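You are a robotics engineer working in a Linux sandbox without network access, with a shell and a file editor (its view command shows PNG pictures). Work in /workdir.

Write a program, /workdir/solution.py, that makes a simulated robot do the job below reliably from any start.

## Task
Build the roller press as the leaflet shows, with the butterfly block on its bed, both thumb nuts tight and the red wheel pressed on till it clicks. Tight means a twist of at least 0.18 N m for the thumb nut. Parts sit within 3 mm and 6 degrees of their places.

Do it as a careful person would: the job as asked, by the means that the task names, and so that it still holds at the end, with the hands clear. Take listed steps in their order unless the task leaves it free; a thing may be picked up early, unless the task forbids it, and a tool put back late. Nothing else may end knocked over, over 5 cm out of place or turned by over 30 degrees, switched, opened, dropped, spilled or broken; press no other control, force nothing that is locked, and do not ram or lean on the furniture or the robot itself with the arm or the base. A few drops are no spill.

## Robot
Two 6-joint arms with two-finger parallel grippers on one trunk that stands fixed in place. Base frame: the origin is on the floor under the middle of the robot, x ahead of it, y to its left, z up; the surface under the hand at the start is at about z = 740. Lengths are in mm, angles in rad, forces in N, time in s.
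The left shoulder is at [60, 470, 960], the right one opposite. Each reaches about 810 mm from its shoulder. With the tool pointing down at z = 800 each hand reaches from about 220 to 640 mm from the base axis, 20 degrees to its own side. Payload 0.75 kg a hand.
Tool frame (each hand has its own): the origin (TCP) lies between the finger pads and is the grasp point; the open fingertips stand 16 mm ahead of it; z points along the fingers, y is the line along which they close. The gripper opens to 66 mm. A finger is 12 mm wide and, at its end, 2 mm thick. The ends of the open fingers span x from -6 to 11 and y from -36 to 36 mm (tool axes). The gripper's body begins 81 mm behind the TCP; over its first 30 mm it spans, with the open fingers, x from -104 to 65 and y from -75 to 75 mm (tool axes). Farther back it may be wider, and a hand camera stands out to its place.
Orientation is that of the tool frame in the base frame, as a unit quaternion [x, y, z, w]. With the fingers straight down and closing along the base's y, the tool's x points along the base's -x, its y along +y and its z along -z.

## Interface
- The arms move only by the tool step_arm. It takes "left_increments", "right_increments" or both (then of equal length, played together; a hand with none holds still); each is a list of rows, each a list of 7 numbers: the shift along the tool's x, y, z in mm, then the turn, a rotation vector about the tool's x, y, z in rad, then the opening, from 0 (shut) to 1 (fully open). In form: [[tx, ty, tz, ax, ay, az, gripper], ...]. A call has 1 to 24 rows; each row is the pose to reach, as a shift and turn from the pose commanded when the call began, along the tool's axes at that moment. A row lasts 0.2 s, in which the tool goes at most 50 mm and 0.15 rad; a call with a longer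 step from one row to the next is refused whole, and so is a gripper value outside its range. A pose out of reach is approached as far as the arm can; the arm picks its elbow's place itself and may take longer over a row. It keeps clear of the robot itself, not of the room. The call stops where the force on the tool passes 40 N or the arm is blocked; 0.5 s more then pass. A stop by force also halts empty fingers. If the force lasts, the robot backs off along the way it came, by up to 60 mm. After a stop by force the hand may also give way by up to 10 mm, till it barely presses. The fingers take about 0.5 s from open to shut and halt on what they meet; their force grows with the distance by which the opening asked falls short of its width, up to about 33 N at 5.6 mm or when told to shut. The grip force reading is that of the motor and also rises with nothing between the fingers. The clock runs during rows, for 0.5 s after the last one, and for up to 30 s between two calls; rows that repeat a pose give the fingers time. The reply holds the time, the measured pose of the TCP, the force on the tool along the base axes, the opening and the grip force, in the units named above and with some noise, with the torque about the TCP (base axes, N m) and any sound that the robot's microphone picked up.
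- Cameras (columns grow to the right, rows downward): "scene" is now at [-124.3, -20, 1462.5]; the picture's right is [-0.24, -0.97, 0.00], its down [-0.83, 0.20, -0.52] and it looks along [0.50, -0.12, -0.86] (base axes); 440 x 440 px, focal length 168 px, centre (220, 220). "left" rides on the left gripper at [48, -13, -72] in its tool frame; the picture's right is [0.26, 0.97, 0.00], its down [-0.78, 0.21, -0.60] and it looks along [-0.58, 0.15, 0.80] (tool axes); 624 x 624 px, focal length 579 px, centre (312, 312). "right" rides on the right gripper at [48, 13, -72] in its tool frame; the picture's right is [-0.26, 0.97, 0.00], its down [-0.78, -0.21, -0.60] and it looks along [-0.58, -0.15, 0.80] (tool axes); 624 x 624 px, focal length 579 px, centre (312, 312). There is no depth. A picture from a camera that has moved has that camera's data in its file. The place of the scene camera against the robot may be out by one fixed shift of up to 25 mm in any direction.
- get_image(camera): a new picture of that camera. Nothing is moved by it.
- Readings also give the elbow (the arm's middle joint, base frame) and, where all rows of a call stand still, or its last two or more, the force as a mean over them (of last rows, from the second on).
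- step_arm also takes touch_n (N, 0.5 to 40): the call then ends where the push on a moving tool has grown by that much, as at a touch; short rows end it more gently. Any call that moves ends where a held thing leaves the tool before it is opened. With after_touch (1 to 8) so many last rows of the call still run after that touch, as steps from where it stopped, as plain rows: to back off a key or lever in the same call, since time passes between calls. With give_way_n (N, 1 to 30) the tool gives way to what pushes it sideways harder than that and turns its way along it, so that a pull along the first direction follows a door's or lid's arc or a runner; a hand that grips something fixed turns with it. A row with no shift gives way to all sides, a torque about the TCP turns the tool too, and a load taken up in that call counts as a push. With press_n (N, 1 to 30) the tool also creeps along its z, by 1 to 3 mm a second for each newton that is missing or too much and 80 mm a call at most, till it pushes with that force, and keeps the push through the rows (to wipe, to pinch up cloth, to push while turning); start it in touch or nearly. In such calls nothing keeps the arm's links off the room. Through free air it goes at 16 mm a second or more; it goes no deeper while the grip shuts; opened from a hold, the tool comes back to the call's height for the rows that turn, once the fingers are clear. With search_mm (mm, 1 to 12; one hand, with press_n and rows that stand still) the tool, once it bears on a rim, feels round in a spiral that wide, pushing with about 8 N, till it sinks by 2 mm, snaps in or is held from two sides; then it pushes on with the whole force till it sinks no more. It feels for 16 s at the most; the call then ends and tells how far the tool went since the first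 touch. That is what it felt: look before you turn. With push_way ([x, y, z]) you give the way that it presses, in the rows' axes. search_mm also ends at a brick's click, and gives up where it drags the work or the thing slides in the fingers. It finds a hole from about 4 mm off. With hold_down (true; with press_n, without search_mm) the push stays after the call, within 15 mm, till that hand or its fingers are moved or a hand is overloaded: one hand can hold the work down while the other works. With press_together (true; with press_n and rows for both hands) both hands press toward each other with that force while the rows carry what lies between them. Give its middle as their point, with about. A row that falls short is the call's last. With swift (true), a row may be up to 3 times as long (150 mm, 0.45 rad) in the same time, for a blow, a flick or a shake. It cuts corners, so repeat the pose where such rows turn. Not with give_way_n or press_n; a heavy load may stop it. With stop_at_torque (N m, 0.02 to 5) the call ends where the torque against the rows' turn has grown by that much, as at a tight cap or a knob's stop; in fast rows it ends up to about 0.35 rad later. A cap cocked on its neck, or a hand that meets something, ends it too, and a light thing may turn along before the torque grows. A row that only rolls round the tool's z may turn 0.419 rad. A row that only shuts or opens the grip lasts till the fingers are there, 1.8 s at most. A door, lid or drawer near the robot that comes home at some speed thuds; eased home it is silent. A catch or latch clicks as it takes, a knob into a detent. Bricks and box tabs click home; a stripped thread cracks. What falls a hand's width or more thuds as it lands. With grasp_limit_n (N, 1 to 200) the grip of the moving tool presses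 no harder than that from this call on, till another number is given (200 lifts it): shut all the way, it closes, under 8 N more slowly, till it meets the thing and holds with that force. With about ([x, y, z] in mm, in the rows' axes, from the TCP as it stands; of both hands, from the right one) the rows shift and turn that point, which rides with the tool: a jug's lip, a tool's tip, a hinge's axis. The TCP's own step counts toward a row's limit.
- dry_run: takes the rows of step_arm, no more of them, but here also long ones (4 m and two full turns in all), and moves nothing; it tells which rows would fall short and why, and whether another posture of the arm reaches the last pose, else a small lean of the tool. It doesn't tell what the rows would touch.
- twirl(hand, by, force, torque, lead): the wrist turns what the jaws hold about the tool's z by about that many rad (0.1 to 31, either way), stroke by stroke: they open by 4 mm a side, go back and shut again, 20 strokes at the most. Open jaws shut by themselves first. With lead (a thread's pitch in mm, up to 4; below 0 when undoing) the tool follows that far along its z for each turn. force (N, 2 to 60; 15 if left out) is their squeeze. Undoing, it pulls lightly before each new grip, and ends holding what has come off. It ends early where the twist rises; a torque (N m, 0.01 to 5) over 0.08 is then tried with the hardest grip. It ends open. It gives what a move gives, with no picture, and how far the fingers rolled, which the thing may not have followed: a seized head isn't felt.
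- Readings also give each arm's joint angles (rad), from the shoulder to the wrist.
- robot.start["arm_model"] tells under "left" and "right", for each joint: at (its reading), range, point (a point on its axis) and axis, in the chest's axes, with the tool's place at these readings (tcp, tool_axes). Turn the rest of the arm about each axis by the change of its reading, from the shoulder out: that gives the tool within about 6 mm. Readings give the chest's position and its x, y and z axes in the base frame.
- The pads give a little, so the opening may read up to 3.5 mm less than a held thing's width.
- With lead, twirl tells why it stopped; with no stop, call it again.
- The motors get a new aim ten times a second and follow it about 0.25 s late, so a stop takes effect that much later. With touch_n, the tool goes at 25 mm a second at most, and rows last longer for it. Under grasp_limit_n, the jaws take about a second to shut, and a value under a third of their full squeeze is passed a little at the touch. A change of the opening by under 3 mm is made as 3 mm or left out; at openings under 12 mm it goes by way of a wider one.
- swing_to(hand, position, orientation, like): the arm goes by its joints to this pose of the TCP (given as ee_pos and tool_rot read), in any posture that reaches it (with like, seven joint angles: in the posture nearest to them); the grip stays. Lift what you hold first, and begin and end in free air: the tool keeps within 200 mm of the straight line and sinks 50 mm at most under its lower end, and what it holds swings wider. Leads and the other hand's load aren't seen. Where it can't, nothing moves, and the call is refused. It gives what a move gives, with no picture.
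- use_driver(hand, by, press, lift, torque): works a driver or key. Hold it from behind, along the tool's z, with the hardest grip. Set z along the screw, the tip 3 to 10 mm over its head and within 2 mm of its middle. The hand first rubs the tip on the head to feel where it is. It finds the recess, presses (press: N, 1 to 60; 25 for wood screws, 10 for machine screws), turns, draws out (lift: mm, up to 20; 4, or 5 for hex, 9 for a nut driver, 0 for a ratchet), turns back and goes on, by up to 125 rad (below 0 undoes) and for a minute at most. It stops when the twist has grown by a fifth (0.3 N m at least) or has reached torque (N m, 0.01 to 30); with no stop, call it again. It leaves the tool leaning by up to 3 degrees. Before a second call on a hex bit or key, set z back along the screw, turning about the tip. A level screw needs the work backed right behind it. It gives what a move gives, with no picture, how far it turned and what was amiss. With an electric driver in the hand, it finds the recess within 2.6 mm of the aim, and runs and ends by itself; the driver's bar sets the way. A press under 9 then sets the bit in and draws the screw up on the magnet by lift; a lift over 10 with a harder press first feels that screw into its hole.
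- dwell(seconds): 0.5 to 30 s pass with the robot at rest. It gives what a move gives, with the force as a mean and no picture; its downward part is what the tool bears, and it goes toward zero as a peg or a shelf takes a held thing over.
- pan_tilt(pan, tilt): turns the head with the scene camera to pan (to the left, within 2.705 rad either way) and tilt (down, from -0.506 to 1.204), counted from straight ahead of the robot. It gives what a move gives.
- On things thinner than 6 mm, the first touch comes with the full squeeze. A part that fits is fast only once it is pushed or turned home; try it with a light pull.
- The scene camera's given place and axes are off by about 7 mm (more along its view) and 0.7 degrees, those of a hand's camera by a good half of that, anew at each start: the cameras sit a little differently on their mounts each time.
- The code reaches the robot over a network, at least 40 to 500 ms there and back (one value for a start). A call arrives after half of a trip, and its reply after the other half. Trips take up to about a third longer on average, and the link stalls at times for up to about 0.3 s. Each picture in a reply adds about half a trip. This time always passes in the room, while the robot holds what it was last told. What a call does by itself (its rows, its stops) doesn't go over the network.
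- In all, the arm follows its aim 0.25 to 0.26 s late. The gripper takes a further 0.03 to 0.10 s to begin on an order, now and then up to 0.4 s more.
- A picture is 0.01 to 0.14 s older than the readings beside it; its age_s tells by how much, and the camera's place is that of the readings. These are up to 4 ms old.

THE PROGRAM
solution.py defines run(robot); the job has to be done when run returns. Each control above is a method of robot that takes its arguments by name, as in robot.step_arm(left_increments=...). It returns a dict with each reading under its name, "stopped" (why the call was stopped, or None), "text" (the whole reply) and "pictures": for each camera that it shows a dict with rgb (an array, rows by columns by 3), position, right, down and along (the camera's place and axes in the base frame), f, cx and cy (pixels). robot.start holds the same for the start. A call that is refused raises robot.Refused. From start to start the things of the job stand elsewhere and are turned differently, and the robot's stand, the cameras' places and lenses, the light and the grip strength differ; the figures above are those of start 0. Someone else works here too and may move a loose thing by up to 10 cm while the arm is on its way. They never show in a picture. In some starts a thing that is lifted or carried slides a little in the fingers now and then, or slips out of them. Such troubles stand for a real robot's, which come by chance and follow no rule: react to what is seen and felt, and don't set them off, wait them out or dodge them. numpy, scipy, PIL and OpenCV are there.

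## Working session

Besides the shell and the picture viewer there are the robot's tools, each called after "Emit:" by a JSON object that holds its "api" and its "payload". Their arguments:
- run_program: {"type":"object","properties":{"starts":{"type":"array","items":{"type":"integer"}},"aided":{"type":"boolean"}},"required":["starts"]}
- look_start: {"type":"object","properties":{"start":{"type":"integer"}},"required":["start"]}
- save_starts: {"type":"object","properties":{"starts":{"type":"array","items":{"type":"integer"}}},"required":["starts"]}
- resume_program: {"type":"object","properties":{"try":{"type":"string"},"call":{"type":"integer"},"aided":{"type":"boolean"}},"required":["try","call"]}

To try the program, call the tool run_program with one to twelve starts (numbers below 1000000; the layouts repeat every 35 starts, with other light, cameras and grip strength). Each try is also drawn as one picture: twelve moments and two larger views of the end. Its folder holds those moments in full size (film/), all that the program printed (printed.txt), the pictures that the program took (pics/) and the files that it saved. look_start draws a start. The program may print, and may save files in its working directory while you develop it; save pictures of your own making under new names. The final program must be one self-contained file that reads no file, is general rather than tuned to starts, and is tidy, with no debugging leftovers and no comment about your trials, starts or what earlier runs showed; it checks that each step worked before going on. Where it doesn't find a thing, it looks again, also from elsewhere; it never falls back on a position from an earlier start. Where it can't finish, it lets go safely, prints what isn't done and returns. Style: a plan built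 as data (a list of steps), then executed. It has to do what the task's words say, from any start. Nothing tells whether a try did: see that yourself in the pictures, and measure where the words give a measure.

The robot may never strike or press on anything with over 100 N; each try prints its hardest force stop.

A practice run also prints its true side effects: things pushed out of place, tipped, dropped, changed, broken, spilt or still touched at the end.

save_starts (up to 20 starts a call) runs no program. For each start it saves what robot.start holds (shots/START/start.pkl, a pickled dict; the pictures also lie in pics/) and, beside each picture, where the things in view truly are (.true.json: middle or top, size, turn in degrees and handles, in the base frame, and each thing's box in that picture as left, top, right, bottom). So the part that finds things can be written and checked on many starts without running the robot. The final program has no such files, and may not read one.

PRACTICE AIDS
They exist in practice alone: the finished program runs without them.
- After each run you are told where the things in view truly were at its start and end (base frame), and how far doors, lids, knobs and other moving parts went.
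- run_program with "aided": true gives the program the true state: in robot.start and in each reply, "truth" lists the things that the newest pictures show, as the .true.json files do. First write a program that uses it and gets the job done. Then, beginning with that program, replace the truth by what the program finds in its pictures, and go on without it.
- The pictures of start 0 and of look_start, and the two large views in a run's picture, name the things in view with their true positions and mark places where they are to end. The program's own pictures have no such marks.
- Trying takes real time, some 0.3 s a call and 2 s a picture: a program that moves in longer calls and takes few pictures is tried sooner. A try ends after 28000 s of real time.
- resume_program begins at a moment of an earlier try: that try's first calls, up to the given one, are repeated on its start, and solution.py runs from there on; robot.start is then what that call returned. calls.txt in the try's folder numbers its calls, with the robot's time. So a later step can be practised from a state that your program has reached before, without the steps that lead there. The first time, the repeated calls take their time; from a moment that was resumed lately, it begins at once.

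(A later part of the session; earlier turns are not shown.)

```bash
cd /workdir/dev; cat geo.py belief.py arm.py body.py
```

```text
import functools
import itertools

import cv2
import numpy as np
from scipy.ndimage import uniform_filter
from scipy.spatial import ConvexHull
from scipy.spatial.transform import Rotation


def rot(axis, degrees):
    return Rotation.from_euler(axis, degrees, degrees=True).as_matrix()


def pose(p=(0, 0, 0), R=np.eye(3)):
    T = np.eye(4)
    T[:3, :3], T[:3, 3] = R, p
    return T


def inv(T):
    return np.linalg.inv(T)


def apply(T, points):
    return np.asarray(points, float) @ T[:3, :3].T + T[:3, 3]


def twist(v):
    return pose(v[:3], Rotation.from_rotvec(v[3:]).as_matrix())


def untwist(T):
    return np.r_[T[:3, 3], Rotation.from_matrix(T[:3, :3]).as_rotvec()]


def adjoint(T):
    """Carries a small twist from the frame T into the frame that T is given in."""
    A = np.zeros((6, 6))
    A[:3, :3] = A[3:, 3:] = T[:3, :3]
    A[:3, 3:] = np.cross(T[:3, 3], T[:3, :3].T).T
    return A


def hinge(axis, angle, at=(0, 0, 0)):
    """Poses turned about a coordinate axis; the angle may be an array."""
    T = np.zeros(np.shape(angle) + (4, 4)) + pose(at)
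    i, j = (axis + 1) % 3, (axis + 2) % 3
    T[..., i, i] = T[..., j, j] = np.cos(angle)
    T[..., j, i] = np.sin(angle)
    T[..., i, j] = -np.sin(angle)
    return T


def shifted(T, by):
    return pose(by) @ T


def between(A, B, share):
    step = untwist(inv(A) @ B)
    return A @ twist(step * share)


def unit(v):
    return np.asarray(v, float) / np.linalg.norm(v, axis=-1, keepdims=True)


def box(x0, x1, y0, y1, z0, z1):
    return np.array([(x, y, z) for x in (x0, x1) for y in (y0, y1) for z in (z0, z1)], float)


def prism(outline, axis, lo, hi):
    return np.vstack([np.insert(np.array(outline, float), axis, v, axis=1) for v in (lo, hi)])


def circle(r, a=0, b=0, n=24):
    t = np.arange(n) * 2 * np.pi / n
    return np.c_[a + r * np.cos(t), b + r * np.sin(t)]


def rounded(a, b, r):
    t = np.radians(np.arange(0, 91, 15))
    corner = np.c_[a - r + r * np.cos(t), b - r + r * np.sin(t)]
    return np.vstack([corner * s for s in ((1, 1), (-1, 1), (-1, -1), (1, -1))])


def mirrored(pieces, axis):
    flip = np.where(np.arange(3) == axis, -1, 1)
    return list(pieces) + [p * flip for p in pieces]


def yaw_of(T):
    return np.degrees(np.arctan2(T[1, 0], T[0, 0]))
from geo import *


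class Belief:
    """The joint covariance of everything that the pictures help to measure (a Kalman filter)."""

    def __init__(self):
        self.cov = np.zeros((0, 0))
        self.unknowns = []

    def add(self, value, sigma):
        unknown = Unknown(value, slice(len(self.cov), len(self.cov) + len(sigma)))
        self.cov = np.pad(self.cov, (0, len(sigma)))
        self.unknowns.append(unknown)
        self.loosen(unknown, sigma)
        return unknown

    def loosen(self, unknown, sigma, keep=1.0):
        """Adds doubt; of the doubt so far, and its ties to the rest, the share keep remains."""
        self.cov[unknown.at] *= keep
        self.cov[:, unknown.at] *= keep
        sigma = np.asarray(sigma, float)
        self.cov[unknown.at, unknown.at] += np.diag(sigma ** 2) if sigma.ndim == 1 else sigma

    def rebase(self, unknown, J):
        """The unknown's error becomes J times the errors so far."""
        self.cov[unknown.at] = J @ self.cov
        self.cov[:, unknown.at] = self.cov @ J.T

    def measure(self, J, pull, information, floor, only=None):
        """Takes in a fit of J's quantities, never trusted beyond floor, for all unknowns or only one."""
        PJ = self.cov @ J.T
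        gain = PJ @ inv(np.eye(len(J)) + information @ (J @ PJ + floor))
        free = np.zeros(len(self.cov), bool)
        free[slice(None) if only is None else only.at] = True
        self.cov -= gain @ information @ PJ.T * (free | free[:, None])
        self.cov = (self.cov + self.cov.T) / 2
        step = gain @ pull * free
        for unknown in self.unknowns:
            unknown.correct(step[unknown.at])

    def impose(self, J, error, sigma):
        """Takes in that J's quantities are off by error, give or take sigma."""
        self.measure(J, error / sigma ** 2, np.diag(sigma ** -2), 0)


class Unknown:
    """A pose or a list of numbers, with its rows in the covariance."""

    def __init__(self, value, at):
        self.value, self.at = value, at

    def correct(self, step):
        self.value = self.value @ twist(step) if self.value.ndim == 2 else self.value + step


def spread(mm, degrees):
    return np.r_[np.broadcast_to(mm, 3), np.radians(np.broadcast_to(degrees, 3))]
from belief import *

LINKS = ((2, (0, 0, 0)), (1, (0, 0, 0)), (1, (59.54, 0, 300)), (2, (0, 0, 300)), (1, (0, 0, 0)), (2, (0, 0, 199.8)))
LOWEST = np.array([-2.95, -1.75, 0.1, -2.95, 0.2, -2.95])
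HIGHEST = np.array([2.95, 1.2, 3.0, 2.95, 2.15, 2.95])
STIFFNESS = np.array([68, 240, 210, 70, 35, 8])
NIMBLE = np.array([0.15, 0, 0.05, 1, 1, 0])
OPEN = 66.0
DOWN = np.diag([-1.0, 1.0, -1.0])
PAD = pose((4.2, 0, 10))


def chain(q):
    """The frames of the six joints, seen from the shoulder; the last is the tool's."""
    frames = [np.eye(4)]
    for (axis, at), angle in zip(LINKS, np.moveaxis(q, -1, 0)):
        frames.append(frames[-1] @ hinge(axis, angle, at))
    return frames[1:]


def unchain(T):
    """The joints for tool poses seen from the shoulder; nan where they are out of reach."""
    (side, _, upper), lower, hand = LINKS[2][1], LINKS[3][1][2], LINKS[5][1][2]
    x, y, z = np.moveaxis(T[..., :3, 3] - hand * T[..., :3, 2], -1, 0)
    span, crank = np.hypot(side, upper), np.arctan2(side, upper)
    cosine = (x * x + y * y + z * z - span ** 2 - lower ** 2) / (2 * span * lower)
    bend = np.arccos(np.where(abs(cosine) < 0.995, cosine, np.nan))
    waist = np.arctan2(y, x)
    rise = np.arctan2(np.hypot(x, y), z) - np.arctan2(lower * np.sin(bend), span + lower * np.cos(bend))
    M = hinge(1, -rise - bend) @ hinge(2, -waist) @ T
    return np.stack([waist, rise - crank, bend + crank, np.arctan2(M[..., 1, 2], M[..., 0, 2]),
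                     np.arccos(np.clip(M[..., 2, 2], -1, 1)), np.arctan2(M[..., 2, 1], -M[..., 2, 0])], axis=-1)


def weight_torque(q):
    """About how hard the arm's weight turns each joint, in N m."""
    f = np.stack(chain(q), axis=-3)
    at, axes = f[..., :3, 3], f[..., np.arange(6), :3, [axis for axis, _ in LINKS]]
    axes = np.moveaxis(axes, 0, -2)
    elbow, wrist, hand = at[..., 2:3, :], at[..., 3:4, :], at[..., 5:, :] - 120 * f[..., 5:, :3, 2]
    joint = np.arange(6)[:, None]
    lever = 0.8 * (elbow / 2 - at) * (joint < 2) + 0.8 * ((elbow + wrist) / 2 - at) * (joint < 3) + 0.9 * (hand - at)
    return 0.00981 * (lever[..., 0] * axes[..., 1] - lever[..., 1] * axes[..., 0])


def frame_of(picture):
    axes = np.c_[picture["right"], picture["down"], picture["along"]]
    return pose(picture["position"], Rotation.from_matrix(axes).as_matrix())


class Arm:
    """One arm: its readings, what the pictures have taught about it, and its motors' aim."""

    def __init__(self, name, belief, start):
        self.name, self.belief = name, belief
        self.signs = np.where(np.array([1, 0, 0, 1, 0, 1]) & (name == "left"), -1, 1)
        self.shoulder = pose(np.round(np.add(start["chest position"], start["arm_model"][name]["point"][1])))
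        self.mount = belief.add(self.shoulder, spread(2, 0.3))
        self.offsets = belief.add(np.zeros(6), np.radians([1.6] * 6))
        self.sag = belief.add(np.zeros(6), [0, 0.001, 0.002, 0.004, 0.004, 0])
        self.slack = belief.add(np.eye(4), self.SLACK)
        self.q = None
        self.read(start)
        lens = inv(self.shoulder @ chain(self.q)[-1]) @ frame_of(start["pictures"][name])
        self.lens = belief.add(lens, spread(4, 0.45))
        self.aim, self.way = self.q.copy(), np.zeros(6)
        self.trim, self.trim_cov = np.zeros((6, 2)), np.tile(np.diag([0.004, 0.002]) ** 2, (6, 1, 1))
        self.opening, self.adrift = OPEN, True

    SLACK = spread(0.35, 0.08)

    def read(self, reply):
        """Joint angles from all that a reply tells: the places are finer than the angles."""
        q = np.delete(reply[self.name + "_joint angles"], 2) * self.signs
        f = [self.shoulder @ frame for frame in chain(q)]
        J = self._screws(f)
        rows = [np.eye(6) / 0.0006]
        errors = [np.zeros(6)]
        for key, link, moving in (("_ee_pos", 5, 6), ("_elbow", 2, 2)):
            rows.append((adjoint(pose(-f[link][:3, 3])) @ J)[:3] * (np.arange(6) < moving) / 0.12)
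            errors.append((reply[self.name + key] - f[link][:3, 3]) / 0.12)
        q = q + np.linalg.lstsq(np.vstack(rows), np.hstack(errors), rcond=None)[0]
        if self.q is not None:
            keep = np.exp(-0.05 - np.linalg.norm(q - self.q) / 0.6)
            self.belief.loosen(self.slack, self.SLACK * np.sqrt(1 - keep ** 2), keep)
            self.slack.value = twist(untwist(self.slack.value) * keep)
        self.q = q
        self.width = reply[self.name + "_gripper_width"]
        self.force = np.array(reply[self.name + "_ft_force"])
        self.twist = reply[self.name + "_torque"] @ f[5][:3, 2]

    @staticmethod
    def _screws(frames):
        return np.array([adjoint(frame)[:, 3 + axis] for frame, (axis, _) in zip(frames, LINKS)]).T

    def frames(self, q):
        """Where the joints truly are at these readings."""
        true = q + self.offsets.value + self.sag.value * weight_torque(q)
        return [self.mount.value @ frame for frame in chain(true)]

    def tool(self, q=None):
        return self.frames(self.q if q is None else q)[-1] @ self.slack.value

    def camera(self, q=None):
        return self.tool(q) @ self.lens.value

    def joints(self, T, rough=False):
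        """The readings at which the tool truly has these poses; nan where it cannot."""
        q = unchain(inv(self.mount.value) @ T @ inv(self.slack.value)) - self.offsets.value
        if not rough:
            q = q - self.sag.value * weight_torque(q - self.sag.value * weight_torque(q))
        return np.where(((q > LOWEST) & (q < HIGHEST)).all(-1, keepdims=True), q, np.nan)

    def pose(self):
        return self.tool()

    def doubt(self, q=None):
        """How the tool moves with each unknown."""
        q = self.q if q is None else q
        J = np.zeros((6, len(self.belief.cov)))
        J[:, self.mount.at] = adjoint(self.mount.value)
        J[:, self.offsets.at] = self._screws(self.frames(q))
        J[:, self.sag.at] = J[:, self.offsets.at] * weight_torque(q)
        J[:, self.slack.at] = adjoint(self.tool(q))
        return J

    def camera_doubt(self, q):
        J = self.doubt(q)
        J[:, self.lens.at] = adjoint(self.camera(q))
        return J

    def lead(self, q, way):
        """How far the aim must lie beyond the readings for each joint to creep this way."""
        load = weight_torque(q)[1]
        droop = np.array([0, 1 + 2.4 * load, 8, 0, 1.5, 0])
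        friction = np.array([3, 4.5 + 1.2 * abs(load), 7, 3, 5, 3])
        return (way * friction - droop) / 1000 + self.trim[:, 0] + way * self.trim[:, 1]

    def lag(self):
        """How far the joints are held back by something else than their friction."""
        slack = self.aim - self.q
        return slack - slack.clip(*np.sort([self.lead(self.q, way * np.ones(6)) for way in (-1, 1)], axis=0))

    def aims(self, path, load=0):
        """The aims that bring the readings along a path of joint angles, despite friction and a load."""
        last, aim, way, aims = self.q, self.aim, self.way, []
        for q in path:
            moves = abs(q - last) > 0.0002
            way = np.where(moves, np.sign(q - last), way)
            aim = np.where(moves, q + self.lead(q, way) + load, aim)
            last = np.where(moves, q, last)
            aims.append(aim)
        return aims, way

    def learn(self, before, goal):
        """Trims the leads by how the last move through free air came out."""
        asked, stuck = abs(goal - before) > 0.0002, abs(self.q - before) < 0.0002
        miss = self.aim - self.q - self.lead(self.q, self.way) + 0.0005 * self.way * stuck
        far = min(np.linalg.norm(goal - before) / 0.4, 1)
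        self.trim_cov += np.diag(np.array([0.0003, 0.0003]) ** 2 + far * np.array([0.002, 0.001]) ** 2)
        noise = np.where(np.arange(6) < 3, 0.0002, 0.002) + 0.001 * np.minimum(abs(goal - before) / 0.05, 1)
        for j in np.flatnonzero(asked & (abs(miss) < 0.03)):
            tie = self.trim_cov[j] @ (1, self.way[j])
            gain = tie / (tie @ (1, self.way[j]) + noise[j] ** 2)
            self.trim[j] += gain * miss[j]
            self.trim_cov[j] -= np.outer(gain, tie)

    def levers(self, q, point):
        """How a point of the tool moves with each joint."""
        return (adjoint(pose(-apply(self.tool(q), point))) @ self._screws(self.frames(q)))[:3]

    def pressing(self, q, force, rub=1):
        """The aim with which the pads, held back at these readings, press with a force, on top of a share of the friction."""
        give = force @ self.levers(q, PAD[:3, 3]) / 1000 / STIFFNESS
        return q + give + self.lead(q, rub * np.clip(give / 0.004, -1, 1))

    def at_ease(self):
        """The aim that pulls the joints neither way, so that they do not creep."""
        return self.q + self.lead(self.q, 0)

    def swerve(self, q, point, by, way):
        """The turns of the light joints that shift a point of the tool across a way."""
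        across = np.eye(3) - np.outer(way, way)
        return NIMBLE * np.linalg.lstsq(across @ self.levers(q, point) * NIMBLE, across @ by, rcond=1e-6)[0]

    def rows(self, aims, opening):
        start = inv(chain(self.aim)[-1])
        return [[*map(float, untwist(start @ chain(aim)[-1])), opening / OPEN] for aim in aims]


class Head:
    """The scene camera, which is left as it stands."""

    name, q = "scene", None

    def __init__(self, belief, start):
        self.belief = belief
        self.lens = belief.add(frame_of(start["pictures"]["scene"]), spread(15, 0.8))

    def camera(self, q=None):
        return self.lens.value

    def camera_doubt(self, q):
        J = np.zeros((6, len(self.belief.cov)))
        J[:, self.lens.at] = adjoint(self.lens.value)
        return J


def paced(path, speed):
    """Cuts a path of joint angles into rows that set off and arrive softly; speed is in mm a row."""
    path = np.array(path)
    fine = np.vstack([np.linspace(a, b, 12, endpoint=False) for a, b in zip(path, path[1:])] + [path[-1:]])
    T = chain(fine)[-1]
    shift = np.linalg.norm(np.diff(T[:, :3, 3], axis=0), axis=1)
    turn = Rotation.from_matrix(T[:-1, :3, :3].transpose(0, 2, 1) @ T[1:, :3, :3]).magnitude()
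    run = np.r_[0, np.cumsum(np.maximum(shift, turn * 290) + 1e-9)]
    steps, room = [], run[-1]
    while room > 0:
        steps.append(min(speed, 1.5 + 0.9 * (run[-1] - room), 8 + room / 2))
        room -= steps[-1]
    at = np.cumsum(steps[::-1]) * run[-1] / sum(steps)
    return np.array([np.interp(at, run, column) for column in fine.T]).T
from arm import *


class Trouble(Exception):
    """Something did not go as planned; the step may be tried again."""


class Body:
    """Moves the arms and keeps their readings up to date."""

    def __init__(self, robot):
        self.robot, self.belief = robot, Belief()
        self.arms = [Arm(name, self.belief, robot.start) for name in ("left", "right")]
        self.left, self.right = self.arms
        self.reply, self.clicks = robot.start, 0

    def other(self, arm):
        return self.right if arm is self.left else self.left

    def note(self, reply):
        self.reply = reply
        self.clicks += "click" in reply["text"]
        for arm in self.arms:
            arm.read(reply)
        return reply

    def send(self, aims, **options):
        """Sends rows of aims for one arm or both."""
        for first in range(0, max(map(len, aims.values())), 24):
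            batch = {arm: rows[first:first + 24] for arm, rows in aims.items()}
            rows = {arm.name + "_increments": arm.rows(batch[arm], arm.opening) for arm in batch}
            reply = self.note(self.robot.step_arm(**rows, **options))
            stopped = reply["stopped"] or "out of reach" in reply["text"] and "the arm fell short of its pose"
            for arm in batch:
                arm.aim = arm.q if reply["stopped"] else arm.q + arm.lead(arm.q, arm.way) if stopped else batch[arm][-1]
                arm.adrift |= bool(stopped)
            if stopped:
                raise Trouble(stopped)

    def regain(self, arm):
        """Sets the aim anew, to where the arm is, after the robot has changed it by itself. For free air only."""
        aim = arm.at_ease()
        T = arm.shoulder @ chain(aim)[-1]
        self.note(self.robot.swing_to(hand=arm.name, position=T[:3, 3].tolist(),
                                      orientation=Rotation.from_matrix(T[:3, :3]).as_quat().tolist(),
                                      like=np.insert(aim * arm.signs, 2, 0).tolist()))
        arm.aim, arm.way, arm.adrift = aim, np.zeros(6), False

    def follow(self, arm, path, speed=30.0, free=True, load=0):
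        """Moves along a path of joint angles. A move through free air teaches about the friction."""
        if np.isnan(path).any():
            raise Trouble("a pose is out of reach")
        before = arm.q
        aims, arm.way = arm.aims(paced([arm.q, *path], speed), load)
        self.send({arm: aims})
        if free and not arm.adrift:
            arm.learn(before, path[-1])

    def line(self, arm, T, speed=12.0, free=True):
        """Moves the tool straight to a pose."""
        self.follow(arm, arm.joints(np.array([between(arm.tool(), T, k / 6) for k in range(1, 7)])), speed, free)

    def advance(self, arm, point, target, way):
        """Takes a point of the tool to a target ahead; the heavy joints keep to the way, the light ones steer."""
        q = arm.joints(shifted(arm.tool(), way * ((target - apply(arm.tool(), point)) @ way)))
        if not np.isnan(q).any():
            q += arm.swerve(q, point, target - apply(arm.tool(q), point), way)
        self.follow(arm, [q], 4.0, free=False)

    def strive(self, aims):
        """Shifts the aims of one arm or both, in step."""
        count = max(len(paced([arm.aim, aim], 12)) for arm, aim in aims.items())
        self.send({arm: np.linspace(arm.aim, aim, count + 1)[1:] for arm, aim in aims.items()})

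    def relax(self, *arms):
        self.strive({arm: arm.at_ease() for arm in arms})

    def roll(self, arm, angle):
        """Turns a hand about its own axis, by at most half a turn, till its last joint aims at an angle."""
        count = int(abs(angle - arm.aim[5]) / 0.35) + 1
        self.send({arm: np.linspace(arm.aim, [*arm.aim[:5], angle], count + 1)[1:]})

    def grip(self, arm, opening, force=200):
        arm.opening = opening
        self.send({arm: [arm.aim]}, grasp_limit_n=force)
```

```bash
cd /workdir/dev; cat parts.py layout.py scout.py
```

```text
from shape import *

UP = (0, 0, 1)
UPRIGHT = np.eye(3)
RODS = ((68, 16), (-68, -16))


def flat(outline, axis, at):
    return np.insert(np.array(outline, float), axis, at, axis=1)


def base_shape():
    outline = rounded(85, 70, 8)
    end = prism(np.vstack([outline[outline[:, 0] > 0], [(54.5, 70), (54.5, -70)]]), 2, 0, 20)
    plate = (mirrored([end] + mirrored([box(20.5, 54.5, 28.5, 70, 0, 20)], 1), 0)
             + mirrored([box(-20.5, 20.5, 56.5, 70, 0, 20), box(-20.5, 20.5, 28.5, 43.5, 0, 20)], 1)
             + [box(-39.5, 39.5, -28.5, 28.5, 0, 20), box(-54.5, 54.5, -70, 70, 0, 8)])
    rods = [np.vstack([prism(circle(4, x, y, 16), 2, 20, 125), flat(circle(3, x, y, 16), 2, 128)]) for x, y in RODS]
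    label = flat([(-76, -62.7), (-32, -62.7), (-32, -46.3), (-76, -46.3)], 2, 20)
    return Shape(plate + rods, ["green"] * len(plate) + [""], [(label, UP, "warm")], step=3)


def cheek_shape():
    prong = prism([(8.1, 25), (28, 25), (28, 100), (10.1, 100), (8.1, 98)], 0, -7, 7)
    return Shape(mirrored([prong], 1) + [box(-7, 7, -28, 28, 0, 25)], ["green"])


def rest_shape():
    head = prism([(-20, 33), (20, 33), (34, 48), (34, 55), (-34, 55), (-34, 48)], 1, -6, 6)
    ear = prism([(29, 55), (34, 55), (34, 61), (30.6, 61), (29, 59.4)], 1, -6, 6)
    return Shape([box(-20, 20, -6, 6, 0, 33), head] + mirrored([ear], 0), ["white"])


def slider_shape(height, paint, notch_below):
    """A bearing or a pressure block: a notched body between two flanges."""
    (y0, z0), (y1, z1), y2 = (2.1, height - 10), (4.6, height - 7), 6.4
    halves = ([(0, 0), (7.7, 0), (7.7, z0), (0, z0)], [(y0, z0), (7.7, z0), (7.7, z1), (y1, z1)],
              [(y1, z1), (7.7, z1), (7.7, height), (y2, height)])
    pieces = [prism(half, 0, -10.5, 10.5) for half in halves] + mirrored([box(7.5, 10.5, 7.7, 13, 0, height)], 0)
    pieces = [piece * (1, 1, -1) + (0, 0, height) if notch_below else piece for piece in mirrored(pieces, 1)]
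    return Shape(pieces, [paint], step=1.5)


def roller_shape(reach, paint):
    return Shape([prism(circle(15, n=32), 0, -33, 33), prism(circle(4, n=16), 0, -60, reach)], [paint, "steel"], spin=0)


def bed_shape():
    frame = [box(-26, 26, -80.6, -76.6, 8, 12), box(-26, 26, -39, -35, 8, 12)] + mirrored([box(22, 26, -76.6, -39, 8, 12)], 0)
    return Shape([box(-28, 28, -85, 85, 0, 8)] + frame, ["dark"], step=2.5)


def block_shape():
    wing = np.array([(1.6, 8.3), (5, 11.4), (10, 13.7), (14, 13.9), (16.5, 12.7), (17.8, 10.6), (16.9, 6.2), (13.3, 1.9),
                     (8.3, -1.1), (11.6, -6.8), (12, -9.6), (10.7, -11.7), (7.6, -12.2), (4, -10.4), (2, -8.6)])
    butterfly = flat(np.vstack([wing, wing[::-1] * (-1, 1)]), 2, 13.5)
    return Shape([box(-21, 21, -18, 18, 0, 12)], ["warm"], [(butterfly, UP, "teal")])


def bridge_shape():
    holes = [(flat(circle(4.7, x, y, 12), 2, 10), UP, "") for x, y in RODS]
    return Shape([prism(rounded(82, 25, 6), 2, 0, 10)], ["green"], holes, step=2.5)


def nut_shape():
    return Shape([np.vstack([prism(circle(12.5), 2, 0, 13.5), flat(circle(11.3), 2, 15)])], ["gold"], step=1.5, spin=2)


def wheel_shape():
    return Shape([np.vstack([prism(circle(24.6, n=32), 0, -8, 8), prism(circle(23.6, n=32), 0, -9, 9)])], ["red"], [(flat(circle(4.4, n=12), 0, -9), (-1, 0, 0), "")], spin=0)


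def finger_pieces():
    """One finger; y counts from half the opening."""
    tip = flat([(-0.7, 0), (9.2, 0), (9.2, 2), (-0.7, 2)], 2, 15.1)
    waist = flat([(-17, 4.4), (18, 4.4), (18, 21.5), (-17, 21.5)], 2, -29)
    return [np.vstack([tip, waist]), np.vstack([waist, box(-29, 31, 6.5, 29, -62, -52)]), box(-21, 21, 8, 30, -81, -62)]


def palm_pieces(*sides):
    housing = prism([(-28, -152), (-28, -125), (-62, -122), (-95, -101), (-115, -122), (-75, -155)], 1, -23, 23)
    return [box(-24, 26, -75, 75, -107, -81), box(-28, 24, -20, 20, -200, -107), housing,
            *(box(26, 68, 0, 28 * side, -95, -66) for side in sides)]


class Kind:
    """A sort of thing: its shape, the patch of paint it is spotted by, how it may lie and be pinched."""

    def __init__(self, name, count, shape, patch, pinches=(), lies=(UPRIGHT,), same_turned=True, rocks=False, askew=180):
        self.name, self.count, self.shape, self.pinches, self.lies, self.rocks = name, count, shape, pinches, lies, rocks
        self.paint, self.girth, self.patch = patch[0], patch[1], np.array(patch[2:] or shape.middle, float)
        self.same_turned, self.fixed = same_turned, askew < 180
        self.twins = [pose(R=rot("z", yaw)) for yaw in (0, 180)[:1 + same_turned]]
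        if shape.spin is not None:
            self.twins = [twin @ pose(R=rot("xyz"[shape.spin], a)) for twin in self.twins for a in range(0, 360, 15)]
        tilts = [rot("zxz", (-a, 20, a)) for a in range(0, 360, 60) if rocks]
        turns = [rot("z", yaw) @ lie for lie in [*lies, *tilts] for yaw in range(-askew, askew + 1, 10)]
        turns = {self.looks(R): R for R in turns}.values()
        self.stances = [pose((0, 0, self.rise(pose(R=R)) - (R @ shape.middle)[2]), R) for R in turns]
        self.height = apply(self.stances[0], self.patch)[2]

    def looks(self, R):
        """A key that is the same for turns that cannot be told apart."""
        axes = slice(None) if self.shape.spin is None else self.shape.spin
        return min(tuple((R @ twin[:3, :3])[:, axes].round(1).flat) for twin in self.twins)

    def rise(self, T):
        """About how high the middle stands over the table, turned as in T."""
        return 4 - ((self.shape.corners - self.shape.middle) @ T[2, :3]).min()


def pinches(across, width, *points, cost=0.0):
    """Ways to pinch across an axis, with the fingers' ends 5 mm beyond each point."""
    return [(across, width, point, cost) for point in points]


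def slider_pinches(height, other):
    return (pinches(0, 21, (0, 0, height)) + pinches(0, 21, (0, 5, height), (0, 0, other), cost=0.7)
            + pinches(1, 26, (9, 0, 14), cost=2))


ON_SIDES = (UPRIGHT, rot("y", 90), rot("x", 90), rot("x", 180))
BOARD = Kind("board", 2, Shape([box(-150, 150, -125, 125, 0, 6)], ["grey"], step=5), ("grey", 130), askew=20)
LEAFLET = Kind("leaflet", 1, Shape([prism([(0, 0), (1, 0), (126, 269), (125, 269)], 1, -210, 210)], ["paper"], step=8),
               ("paper", 170), same_turned=False, askew=30)
BASE = Kind("base", 1, base_shape(), ("green", 80, 0, 0, 20), pinches(1, 13.5, (0, 63.2, 15.5), (0, -63.2, 15.5)),
            same_turned=False)
CHEEK = Kind("cheek", 2, cheek_shape(), ("green", 35), pinches(1, 56, (0, 0, 84)) + pinches(0, 14, (0, 18, 84), cost=1.5),
             (UPRIGHT, rot("y", 90)))
BEARING = Kind("bearing", 2, slider_shape(20, "gold", False), ("gold", 16),
               slider_pinches(8, 14), ON_SIDES, rocks=True)
DRIVE = Kind("drive roller", 1, roller_shape(96, "steel"), ("steel", 25, 0, 0, 0), pinches(1, 30, (2, 0, -3)),
             same_turned=False)
REST = Kind("bed rest", 2, rest_shape(), ("white", 30), pinches(1, 12, (0, 0, 47)) + pinches(1, 12, (24, 0, 50), cost=0.7)
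            + pinches(0, 40, (0, 4, 11), cost=3), (UPRIGHT, rot("x", 90)))
BED = Kind("bed", 1, bed_shape(), ("dark", 45), pinches(0, 56, (0, 0, 6.5)) + pinches(0, 56, (0, -35, 6.5), (0, 35, 6.5), cost=0.5)
           + pinches(0, 56, (0, -67, 6.5), cost=3), same_turned=False, rocks=True)
BLOCK = Kind("butterfly block", 1, block_shape(), ("teal", 14, 0, 0, 13), pinches(0, 42, (0, 0, 10)) + pinches(1, 36, (0, 0, 10)),
             same_turned=False, rocks=True)
ROLLER = Kind("top roller", 1, roller_shape(60, "blue"), ("blue", 25), pinches(1, 30, (0, 0, -3)))
PRESSER = Kind("pressure block", 2, slider_shape(26, "black", True), ("black", 17),
               slider_pinches(20, 14), ON_SIDES, rocks=True)
BRIDGE = Kind("bridge", 1, bridge_shape(), ("green", 45), pinches(1, 50, (0, 0, 7)) + pinches(1, 50, (25, 0, 7), cost=1))
NUT = Kind("thumb nut", 2, nut_shape(), ("gold", 13), pinches(1, 25, (0, 0, 9.5)) + pinches(1, 25, (0, 0, 12), cost=1.5), same_turned=False, rocks=True)
WHEEL = Kind("wheel", 1, wheel_shape(), ("red", 24), pinches(1, 49, (0, 0, -3)), (UPRIGHT, rot("y", 90), rot("y", -90)),
             same_turned=False)
PARTS = (BASE, WHEEL, ROLLER, BLOCK, BRIDGE, CHEEK, NUT, BEARING, BED, REST, DRIVE, PRESSER)


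class Step:
    """A step of the leaflet: a part, its place on the base, and how it gets there.

    The part comes in against the direction way, guided by the part of the earlier step host (else by the base)
    over the last travel mm. It has found the guide once it is in by bite mm, and is let go short mm before its place.
    It may nudge the parts of some earlier steps."""

    def __init__(self, kind, at, travel, host=None, short=0.0, way=UP, bite=2.2, ending="seat", nudges=()):
        self.kind, self.place, self.travel, self.short, self.way = kind, pose(at), travel, short, np.array(way, float)
        self.host, self.bite, self.ending, self.nudges = host, bite, ending, nudges
        self.thing, self.fast = None, False


def leaflet_steps():
    cheeks = [Step(CHEEK, (x, 0, 8), 12) for x in (47, -47)]
    drive, bed = Step(DRIVE, (0, 0, 48), 64), Step(BED, (0, 0, 63), 6)
    top = Step(ROLLER, (0, 0, 86), 26, nudges=[bed])
    return [
        *cheeks,
        *(Step(BEARING, (x, 0, 33.5), 74.5, cheek) for x, cheek in zip((47, -47), cheeks)),
        drive,
        *(Step(REST, (0, y, 8), 12) for y in (50, -50)),
        bed,
        Step(BLOCK, (0, -57.8, 71), 4, bed, bite=1.5),
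        top,
        *(Step(PRESSER, (x, 0, 80), 28, cheek, short=9, nudges=[top]) for x, cheek in zip((47, -47), cheeks)),
        Step(BRIDGE, (0, 0, 108), 20.5),
        *(Step(NUT, (x, y, 118), 10, bite=1.2, ending="screw") for x, y in RODS),
        Step(WHEEL, (96, 0, 48), 12, drive, way=(1, 0, 0), bite=9, ending="press_on", nudges=[bed]),
    ]
from reach import *

LIFT = 22.0
DETOUR = 9.0


def pick_berth(world, thing, *gone):
    if thing.carrier in world.arms:
        return Hold(thing)
    return Berth(thing.kind, thing.pose(), UP, LIFT, room_in(world, thing, *gone), 10)


def place_berth(step, frame, room):
    way = frame[:3, :3] @ step.way
    return Berth(step.kind, shifted(frame @ step.place, way * step.short), way, step.travel + HOVER - step.short, room, 7)


def choose_site(world, steps):
    """The pose for the base, near the table's front edge, from which the arms can build with the least trouble."""
    base, (x, y) = world.of(BASE)[0], world.middle()
    here, gone = base.pose(), [base]
    ys, yaws = np.arange(-45, 86, 10) + y, np.arange(0, 360, 9)
    sites = np.array([pose((max(x - 140, 305), b, here[2, 3]), rot("z", yaw)) for b in ys for yaw in yaws])
    costs = abs((np.tile(yaws, len(ys)) - yaw_of(here) + 180) % 360 - 180) / 25 + 8 * sites[:, 0, 0] ** 2
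    built = [(BASE.shape, np.eye(4)), (SLAB, pose((0, 0, -here[2, 3])))]
    for step in steps:
        place = place_berth(step, np.eye(4), Room(built))
        built.append((step.kind.shape, step.place))
        things = sorted(set(world.of(step.kind)) - set(gone), key=lambda thing: thing.middle()[0])[:1]
        detour = place.costs_in(world.arms, sites, (0, 0)) + DETOUR
        direct = [place.costs_in(world.arms, sites, pick_berth(world, thing, *gone).costs(world.arms)) for thing in things]
        costs += np.min([detour, *direct], axis=0, initial=80)
        gone += things
    costs = uniform_filter(costs.reshape(len(ys), -1), 3, mode=("nearest", "wrap")).ravel()
    others = [thing for thing in world.real() if thing is not base]
    boards = Room([(thing.shape, thing.pose()) for thing in others])
    parts = Room([(thing.shape, thing.pose()) for thing in others if thing.kind is not BOARD])
    for site in sites[np.argsort(costs)]:
        if boards.gap([(BASE.shape, site)], 8) >= 8 and parts.gap([(BASE.shape, site)], 25) >= 25:
            return site
    return here


def free_spots(world, thing):
    """Points between the arms at which a thing can stand clear of the others, on the table or on a board."""
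    x, y = world.middle()
    radius = np.linalg.norm((thing.shape.corners - thing.shape.middle)[:, :2], axis=1).max()
    others = [apply(other.pose(), other.shape.corners) for other in world.real() if other is not thing and other.kind is not BOARD]
    spots = np.array([(a, b, TABLE) for a in np.arange(max(x - 175, 240), 560, 20) for b in np.arange(-260, 261, 20)])
    clear = spots[:, 0] - radius / 2 > x - 190
    for corners in others + world.stands:
        outline = ConvexHull(corners[:, :2]).equations
        clear &= (spots[:, :2] @ outline[:, :2].T + outline[:, 2]).max(1) > radius + 16
    for board in world.of(BOARD):
        outside = (abs(apply(inv(board.pose()), spots)[:, :2]) - board.shape.high[:2]).max(1)
        clear &= abs(outside) > min(radius, 38) + 6
        spots[outside < 0, 2] += board.shape.high[2]
    return spots[clear]


def resting(kind, lie, sort=Berth):
    """The berth of a kind that lies in a given way on a bare top, with its middle over the origin."""
    corners = kind.shape.corners @ lie.T
    T = pose(-(lie @ kind.shape.middle) * (1, 1, 0) - (0, 0, corners[:, 2].min()), lie)
    return sort(kind, T, UP, LIFT, Room([(SLAB, pose((0, 0, -TABLE)))]), 10)


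def relay(world, thing, pick, lie, *onward):
    """The cost of a detour by way of a spot on the table, from which the thing can go on to the berths given, and its first carry."""
    kind, spot = thing.kind, resting(thing.kind, lie)
    yaws = range(0, 360, 20) if kind is not NUT else [0]
    frames = np.array([pose(point, rot("z", yaw)) for point in free_spots(world, thing) for yaw in yaws])
    room, best = room_in(world, thing), (np.inf, None)
    if len(frames):
        costs = sum(spot.serving(berth.grasps).costs_in(world.arms, frames, berth.costs(world.arms)) for berth in (pick, *onward))
        for _ in range(12):
            k = costs.argmin()
            if costs[k] >= best[0] - 0.5:
                break
            real = Berth(kind, frames[k] @ spot.T, UP, LIFT, room, 10)
            carries = [Carry(thing, pick, real, world.arms), *(Carry(thing, real, place, world.arms) for place in onward)]
            best = cheapest([best, (sum(carry.cost for carry in carries), carries[0])])
            costs += 3 * (np.linalg.norm(frames[:, :3, 3] - frames[k, :3, 3], axis=1) < 30)
    return best


def cheapest(choices):
    return min([(np.inf, None), *choices], key=lambda choice: choice[0])


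def next_carry(world, things, place):
    """The carry with which one of the things is best begun on its way to a place; None if there is none."""
    kind, direct = place.kind, [Carry(thing, pick_berth(world, thing), place, world.arms) for thing in things]
    best = cheapest((carry.cost, carry) for carry in direct)
    if best[0] > DETOUR:
        cost, carry = cheapest(relay(world, carry.thing, carry.pick, UPRIGHT, place) for carry in direct)
        best = cheapest([best, (cost + DETOUR - 3, carry)])
    if best[1] is None:
        standing = resting(kind, UPRIGHT, Anywhere)
        best = cheapest(relay(world, carry.thing, carry.pick, lie, standing) for carry in direct for lie in kind.lies)
    return best[1]
from layout import *
from body import *


class Scout:
    """Takes the arms about safely and finds things with their cameras."""

    def __init__(self, robot):
        self.robot, self.body = robot, Body(robot)
        self.belief = self.body.belief
        self.world, self.head = World(self.belief, self.body.arms), Head(self.belief, robot.start)
        self.dice, self.intent = np.random.default_rng(0), []
        self.lenses = {arm: Picture(robot.start["pictures"][arm.name], arm, []) for arm in self.body.arms}

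    def look(self, eye):
        return self.world.picture(self.robot.get_image(camera=eye.name)["pictures"][eye.name], eye)

    def held(self, arm):
        return [thing for thing in self.world.things if thing.carrier is arm]

    def room(self, arm, also=()):
        return room_in(self.world, *self.held(arm), also=arm_solids(self.body.other(arm)) + list(also))

    def travel(self, arm, q):
        """Takes an arm to a posture by a clear path. False if there is none."""
        paths = route(arm, q, self.room(arm), self.held(arm))
        for path, speed in zip(paths or (), (18, 32, 14)):
            if len(path):
                self.body.follow(arm, path, speed)
        return paths is not None

    def go(self, arm, q):
        """Takes an arm to a posture; the other arm makes way if need be, unless its hand is busy."""
        if np.isnan(q).any():
            raise Trouble(f"a pose is out of the {arm.name} arm's reach")
        other = self.body.other(arm)
        busy = other.opening < OPEN
        stays = busy or Room(arm_solids(other)).gap(movers(arm, q, self.held(arm)), 70) >= 70
        if not (stays and self.travel(arm, q) or not busy and self.park(other) and self.travel(arm, q)):
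            raise Trouble(f"no clear path for the {arm.name} arm")

    def park(self, arm):
        return abs(arm.q - parked(arm)).max() < 0.1 or self.travel(arm, parked(arm))

    def sight(self, arm, camera, points, blockers):
        """Which points an arm's camera would show from a pose."""
        back = inv(camera)
        fingers = [(solid, T, 2) for solid, T in hand_solids(inv(arm.lens.value), arm.width)[:2]]
        return self.lenses[arm].shows(apply(back, points), fingers + [(solid, back @ T, 1) for solid, T in blockers])

    def visit(self, arm, choices, also=()):
        """Takes an arm to the first of some postures that is clear, also of the solids given. False if none is."""
        room = self.room(arm, also)
        for q in choices:
            if room.gap(movers(arm, q, self.held(arm)), 25) >= 25 and self.travel(arm, q):
                self.body.relax(arm)
                return True
        return False

    def face(self, arm, focus, subjects, also=(), bearings=range(-60, 61, 15), slopes=(25, 35, 45, 55), distances=(230, 280, 330, 390)):
        """Turns an arm's camera on the focus from where it best shows the subjects' edges near there."""
        q, cameras = views(arm, focus, bearings, slopes, distances)
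        standing = [(thing.shape, thing.pose()) for thing in self.world.real() if thing.carrier not in self.body.arms]
        blockers = [(shape, T) for shape, T in standing if np.linalg.norm(apply(T, shape.middle) - focus) < 200] + list(also)
        worth = np.array([1 / np.linalg.norm(camera[:3, 3] - focus) for camera in cameras]) * np.exp(-0.3 * abs(q - arm.q).max(1))
        for shape, T in subjects:
            points = apply(T, shape.probes)
            points = points[np.argsort(np.linalg.norm(points - focus, axis=1))[:300]][::4]
            others = [(solid, P) for solid, P in blockers if not np.allclose(P, T)]
            worth *= [self.sight(arm, camera, points, others).mean() + 0.02 for camera in cameras]
        return self.visit(arm, q[np.argsort(-worth)], also)

    def study(self, eye, kinds=PARTS):
        """Takes a picture, checks the known things against it and seeks those that are missing."""
        picture = self.look(eye)
        self.world.review(picture)
        for kind in kinds:
            if sum(thing.credit > 0.6 for thing in self.world.of(kind)) < kind.count:
                self.world.search(picture, kind)

    def get_bearings(self):
        """Finds the base and its surroundings, and learns from it how the arms and cameras truly sit."""
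        for arm in self.body.arms:
            self.body.regain(arm)
            self.body.follow(arm, [parked(arm)])
            self.world.match_fingers(self.look(arm))
        self.study(self.head, (LEAFLET, BASE, BOARD))
        base = self.find(BASE)
        base.lay_flat()
        for arm in self.body.arms:
            for bearing in (-35, 0, 35):
                if self.face(arm, base.middle(), [(base.shape, base.pose())], bearings=(bearing - 10, bearing, bearing + 10),
                             slopes=(40, 50, 60), distances=(300, 360)):
                    self.study(arm, (BOARD,))
            self.park(arm)

    def sweep(self, kinds, done, near=None, most=24):
        """Looks over the table from one place after another, first near a point if given, till done() holds."""
        if done():
            return True
        x, y = self.world.middle()
        grid = np.array([(a, b, TABLE + 15) for a in np.arange(x - 170, x + 330, 40) for b in np.arange(y - 520, y + 460, 40)])
        grid = grid[[self.world.on_table(point) for point in grid]]
        need = np.where(grid[:, 0] < x + 160, 1, 0.3)
        if near is not None:
            need = 0.02 * need + np.exp(-(np.linalg.norm(grid - near, axis=1) / 90) ** 2)
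        options = []
        for arm in self.body.arms:
            for focus in self.dice.permutation(grid)[::5]:
                for q, camera in zip(*views(arm, focus, (-30, 0, 30), (50, 65, 80), (320,))):
                    close = np.linalg.norm(grid - camera[:3, 3], axis=1) < 430
                    options.append((arm, q, close & self.sight(arm, camera, grid, [])))
        for _ in range(most):
            if done():
                return True
            options.sort(key=lambda option: -(option[2] @ need) * np.exp(-0.15 * abs(option[1] - option[0].q).max()))
            while options and not self.visit(options[0][0], [options[0][1]]):
                options.pop(0)
            if options:
                arm, _, shown = options.pop(0)
                self.study(arm, kinds)
                known = [(thing.shape, thing.pose()) for thing in self.world.real() if not thing.kind.fixed]
                camera = arm.camera()
                screens = [(solid, T) for solid, T in known if solid.radius > 22]
                clear = self.sight(arm, camera, grid, screens) | np.any([solid.distance(apply(inv(T), grid)) < 5 for solid, T in known], axis=0)
                need *= np.where(shown, np.where(clear, 0.3, 0.7), 1)
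        return done()

    def loose(self, kind, credit=0.25):
        return [thing for thing in self.world.of(kind) if thing.carrier is None and thing.credit > credit]

    def recount(self):
        """Looks round the places where things have gone missing."""
        for kind, near in list(self.world.missed.items()):
            if kind in PARTS:
                self.sweep([kind], lambda: sum(thing.credit > 0.3 for thing in self.world.of(kind)) == kind.count, near, 10)
        self.world.missed = {}

    def find(self, kind):
        """A loose thing of a kind; if none is known, it is looked for."""
        if not self.sweep([kind], lambda: self.loose(kind)):
            raise Trouble(f"no {kind.name} is to be seen")
        return self.loose(kind)[0]

    def survey(self):
        kinds = (*PARTS, BOARD)
        self.sweep(kinds, lambda: all(len(self.loose(kind, 0.4)) == kind.count for kind in kinds), most=20)
        self.world.missed = {}
        self.world.stands = [apply(thing.pose(), thing.shape.corners) for thing in self.world.real()
                             if thing.kind in (CHEEK, REST, DRIVE, ROLLER, WHEEL, BED, BRIDGE)]
```

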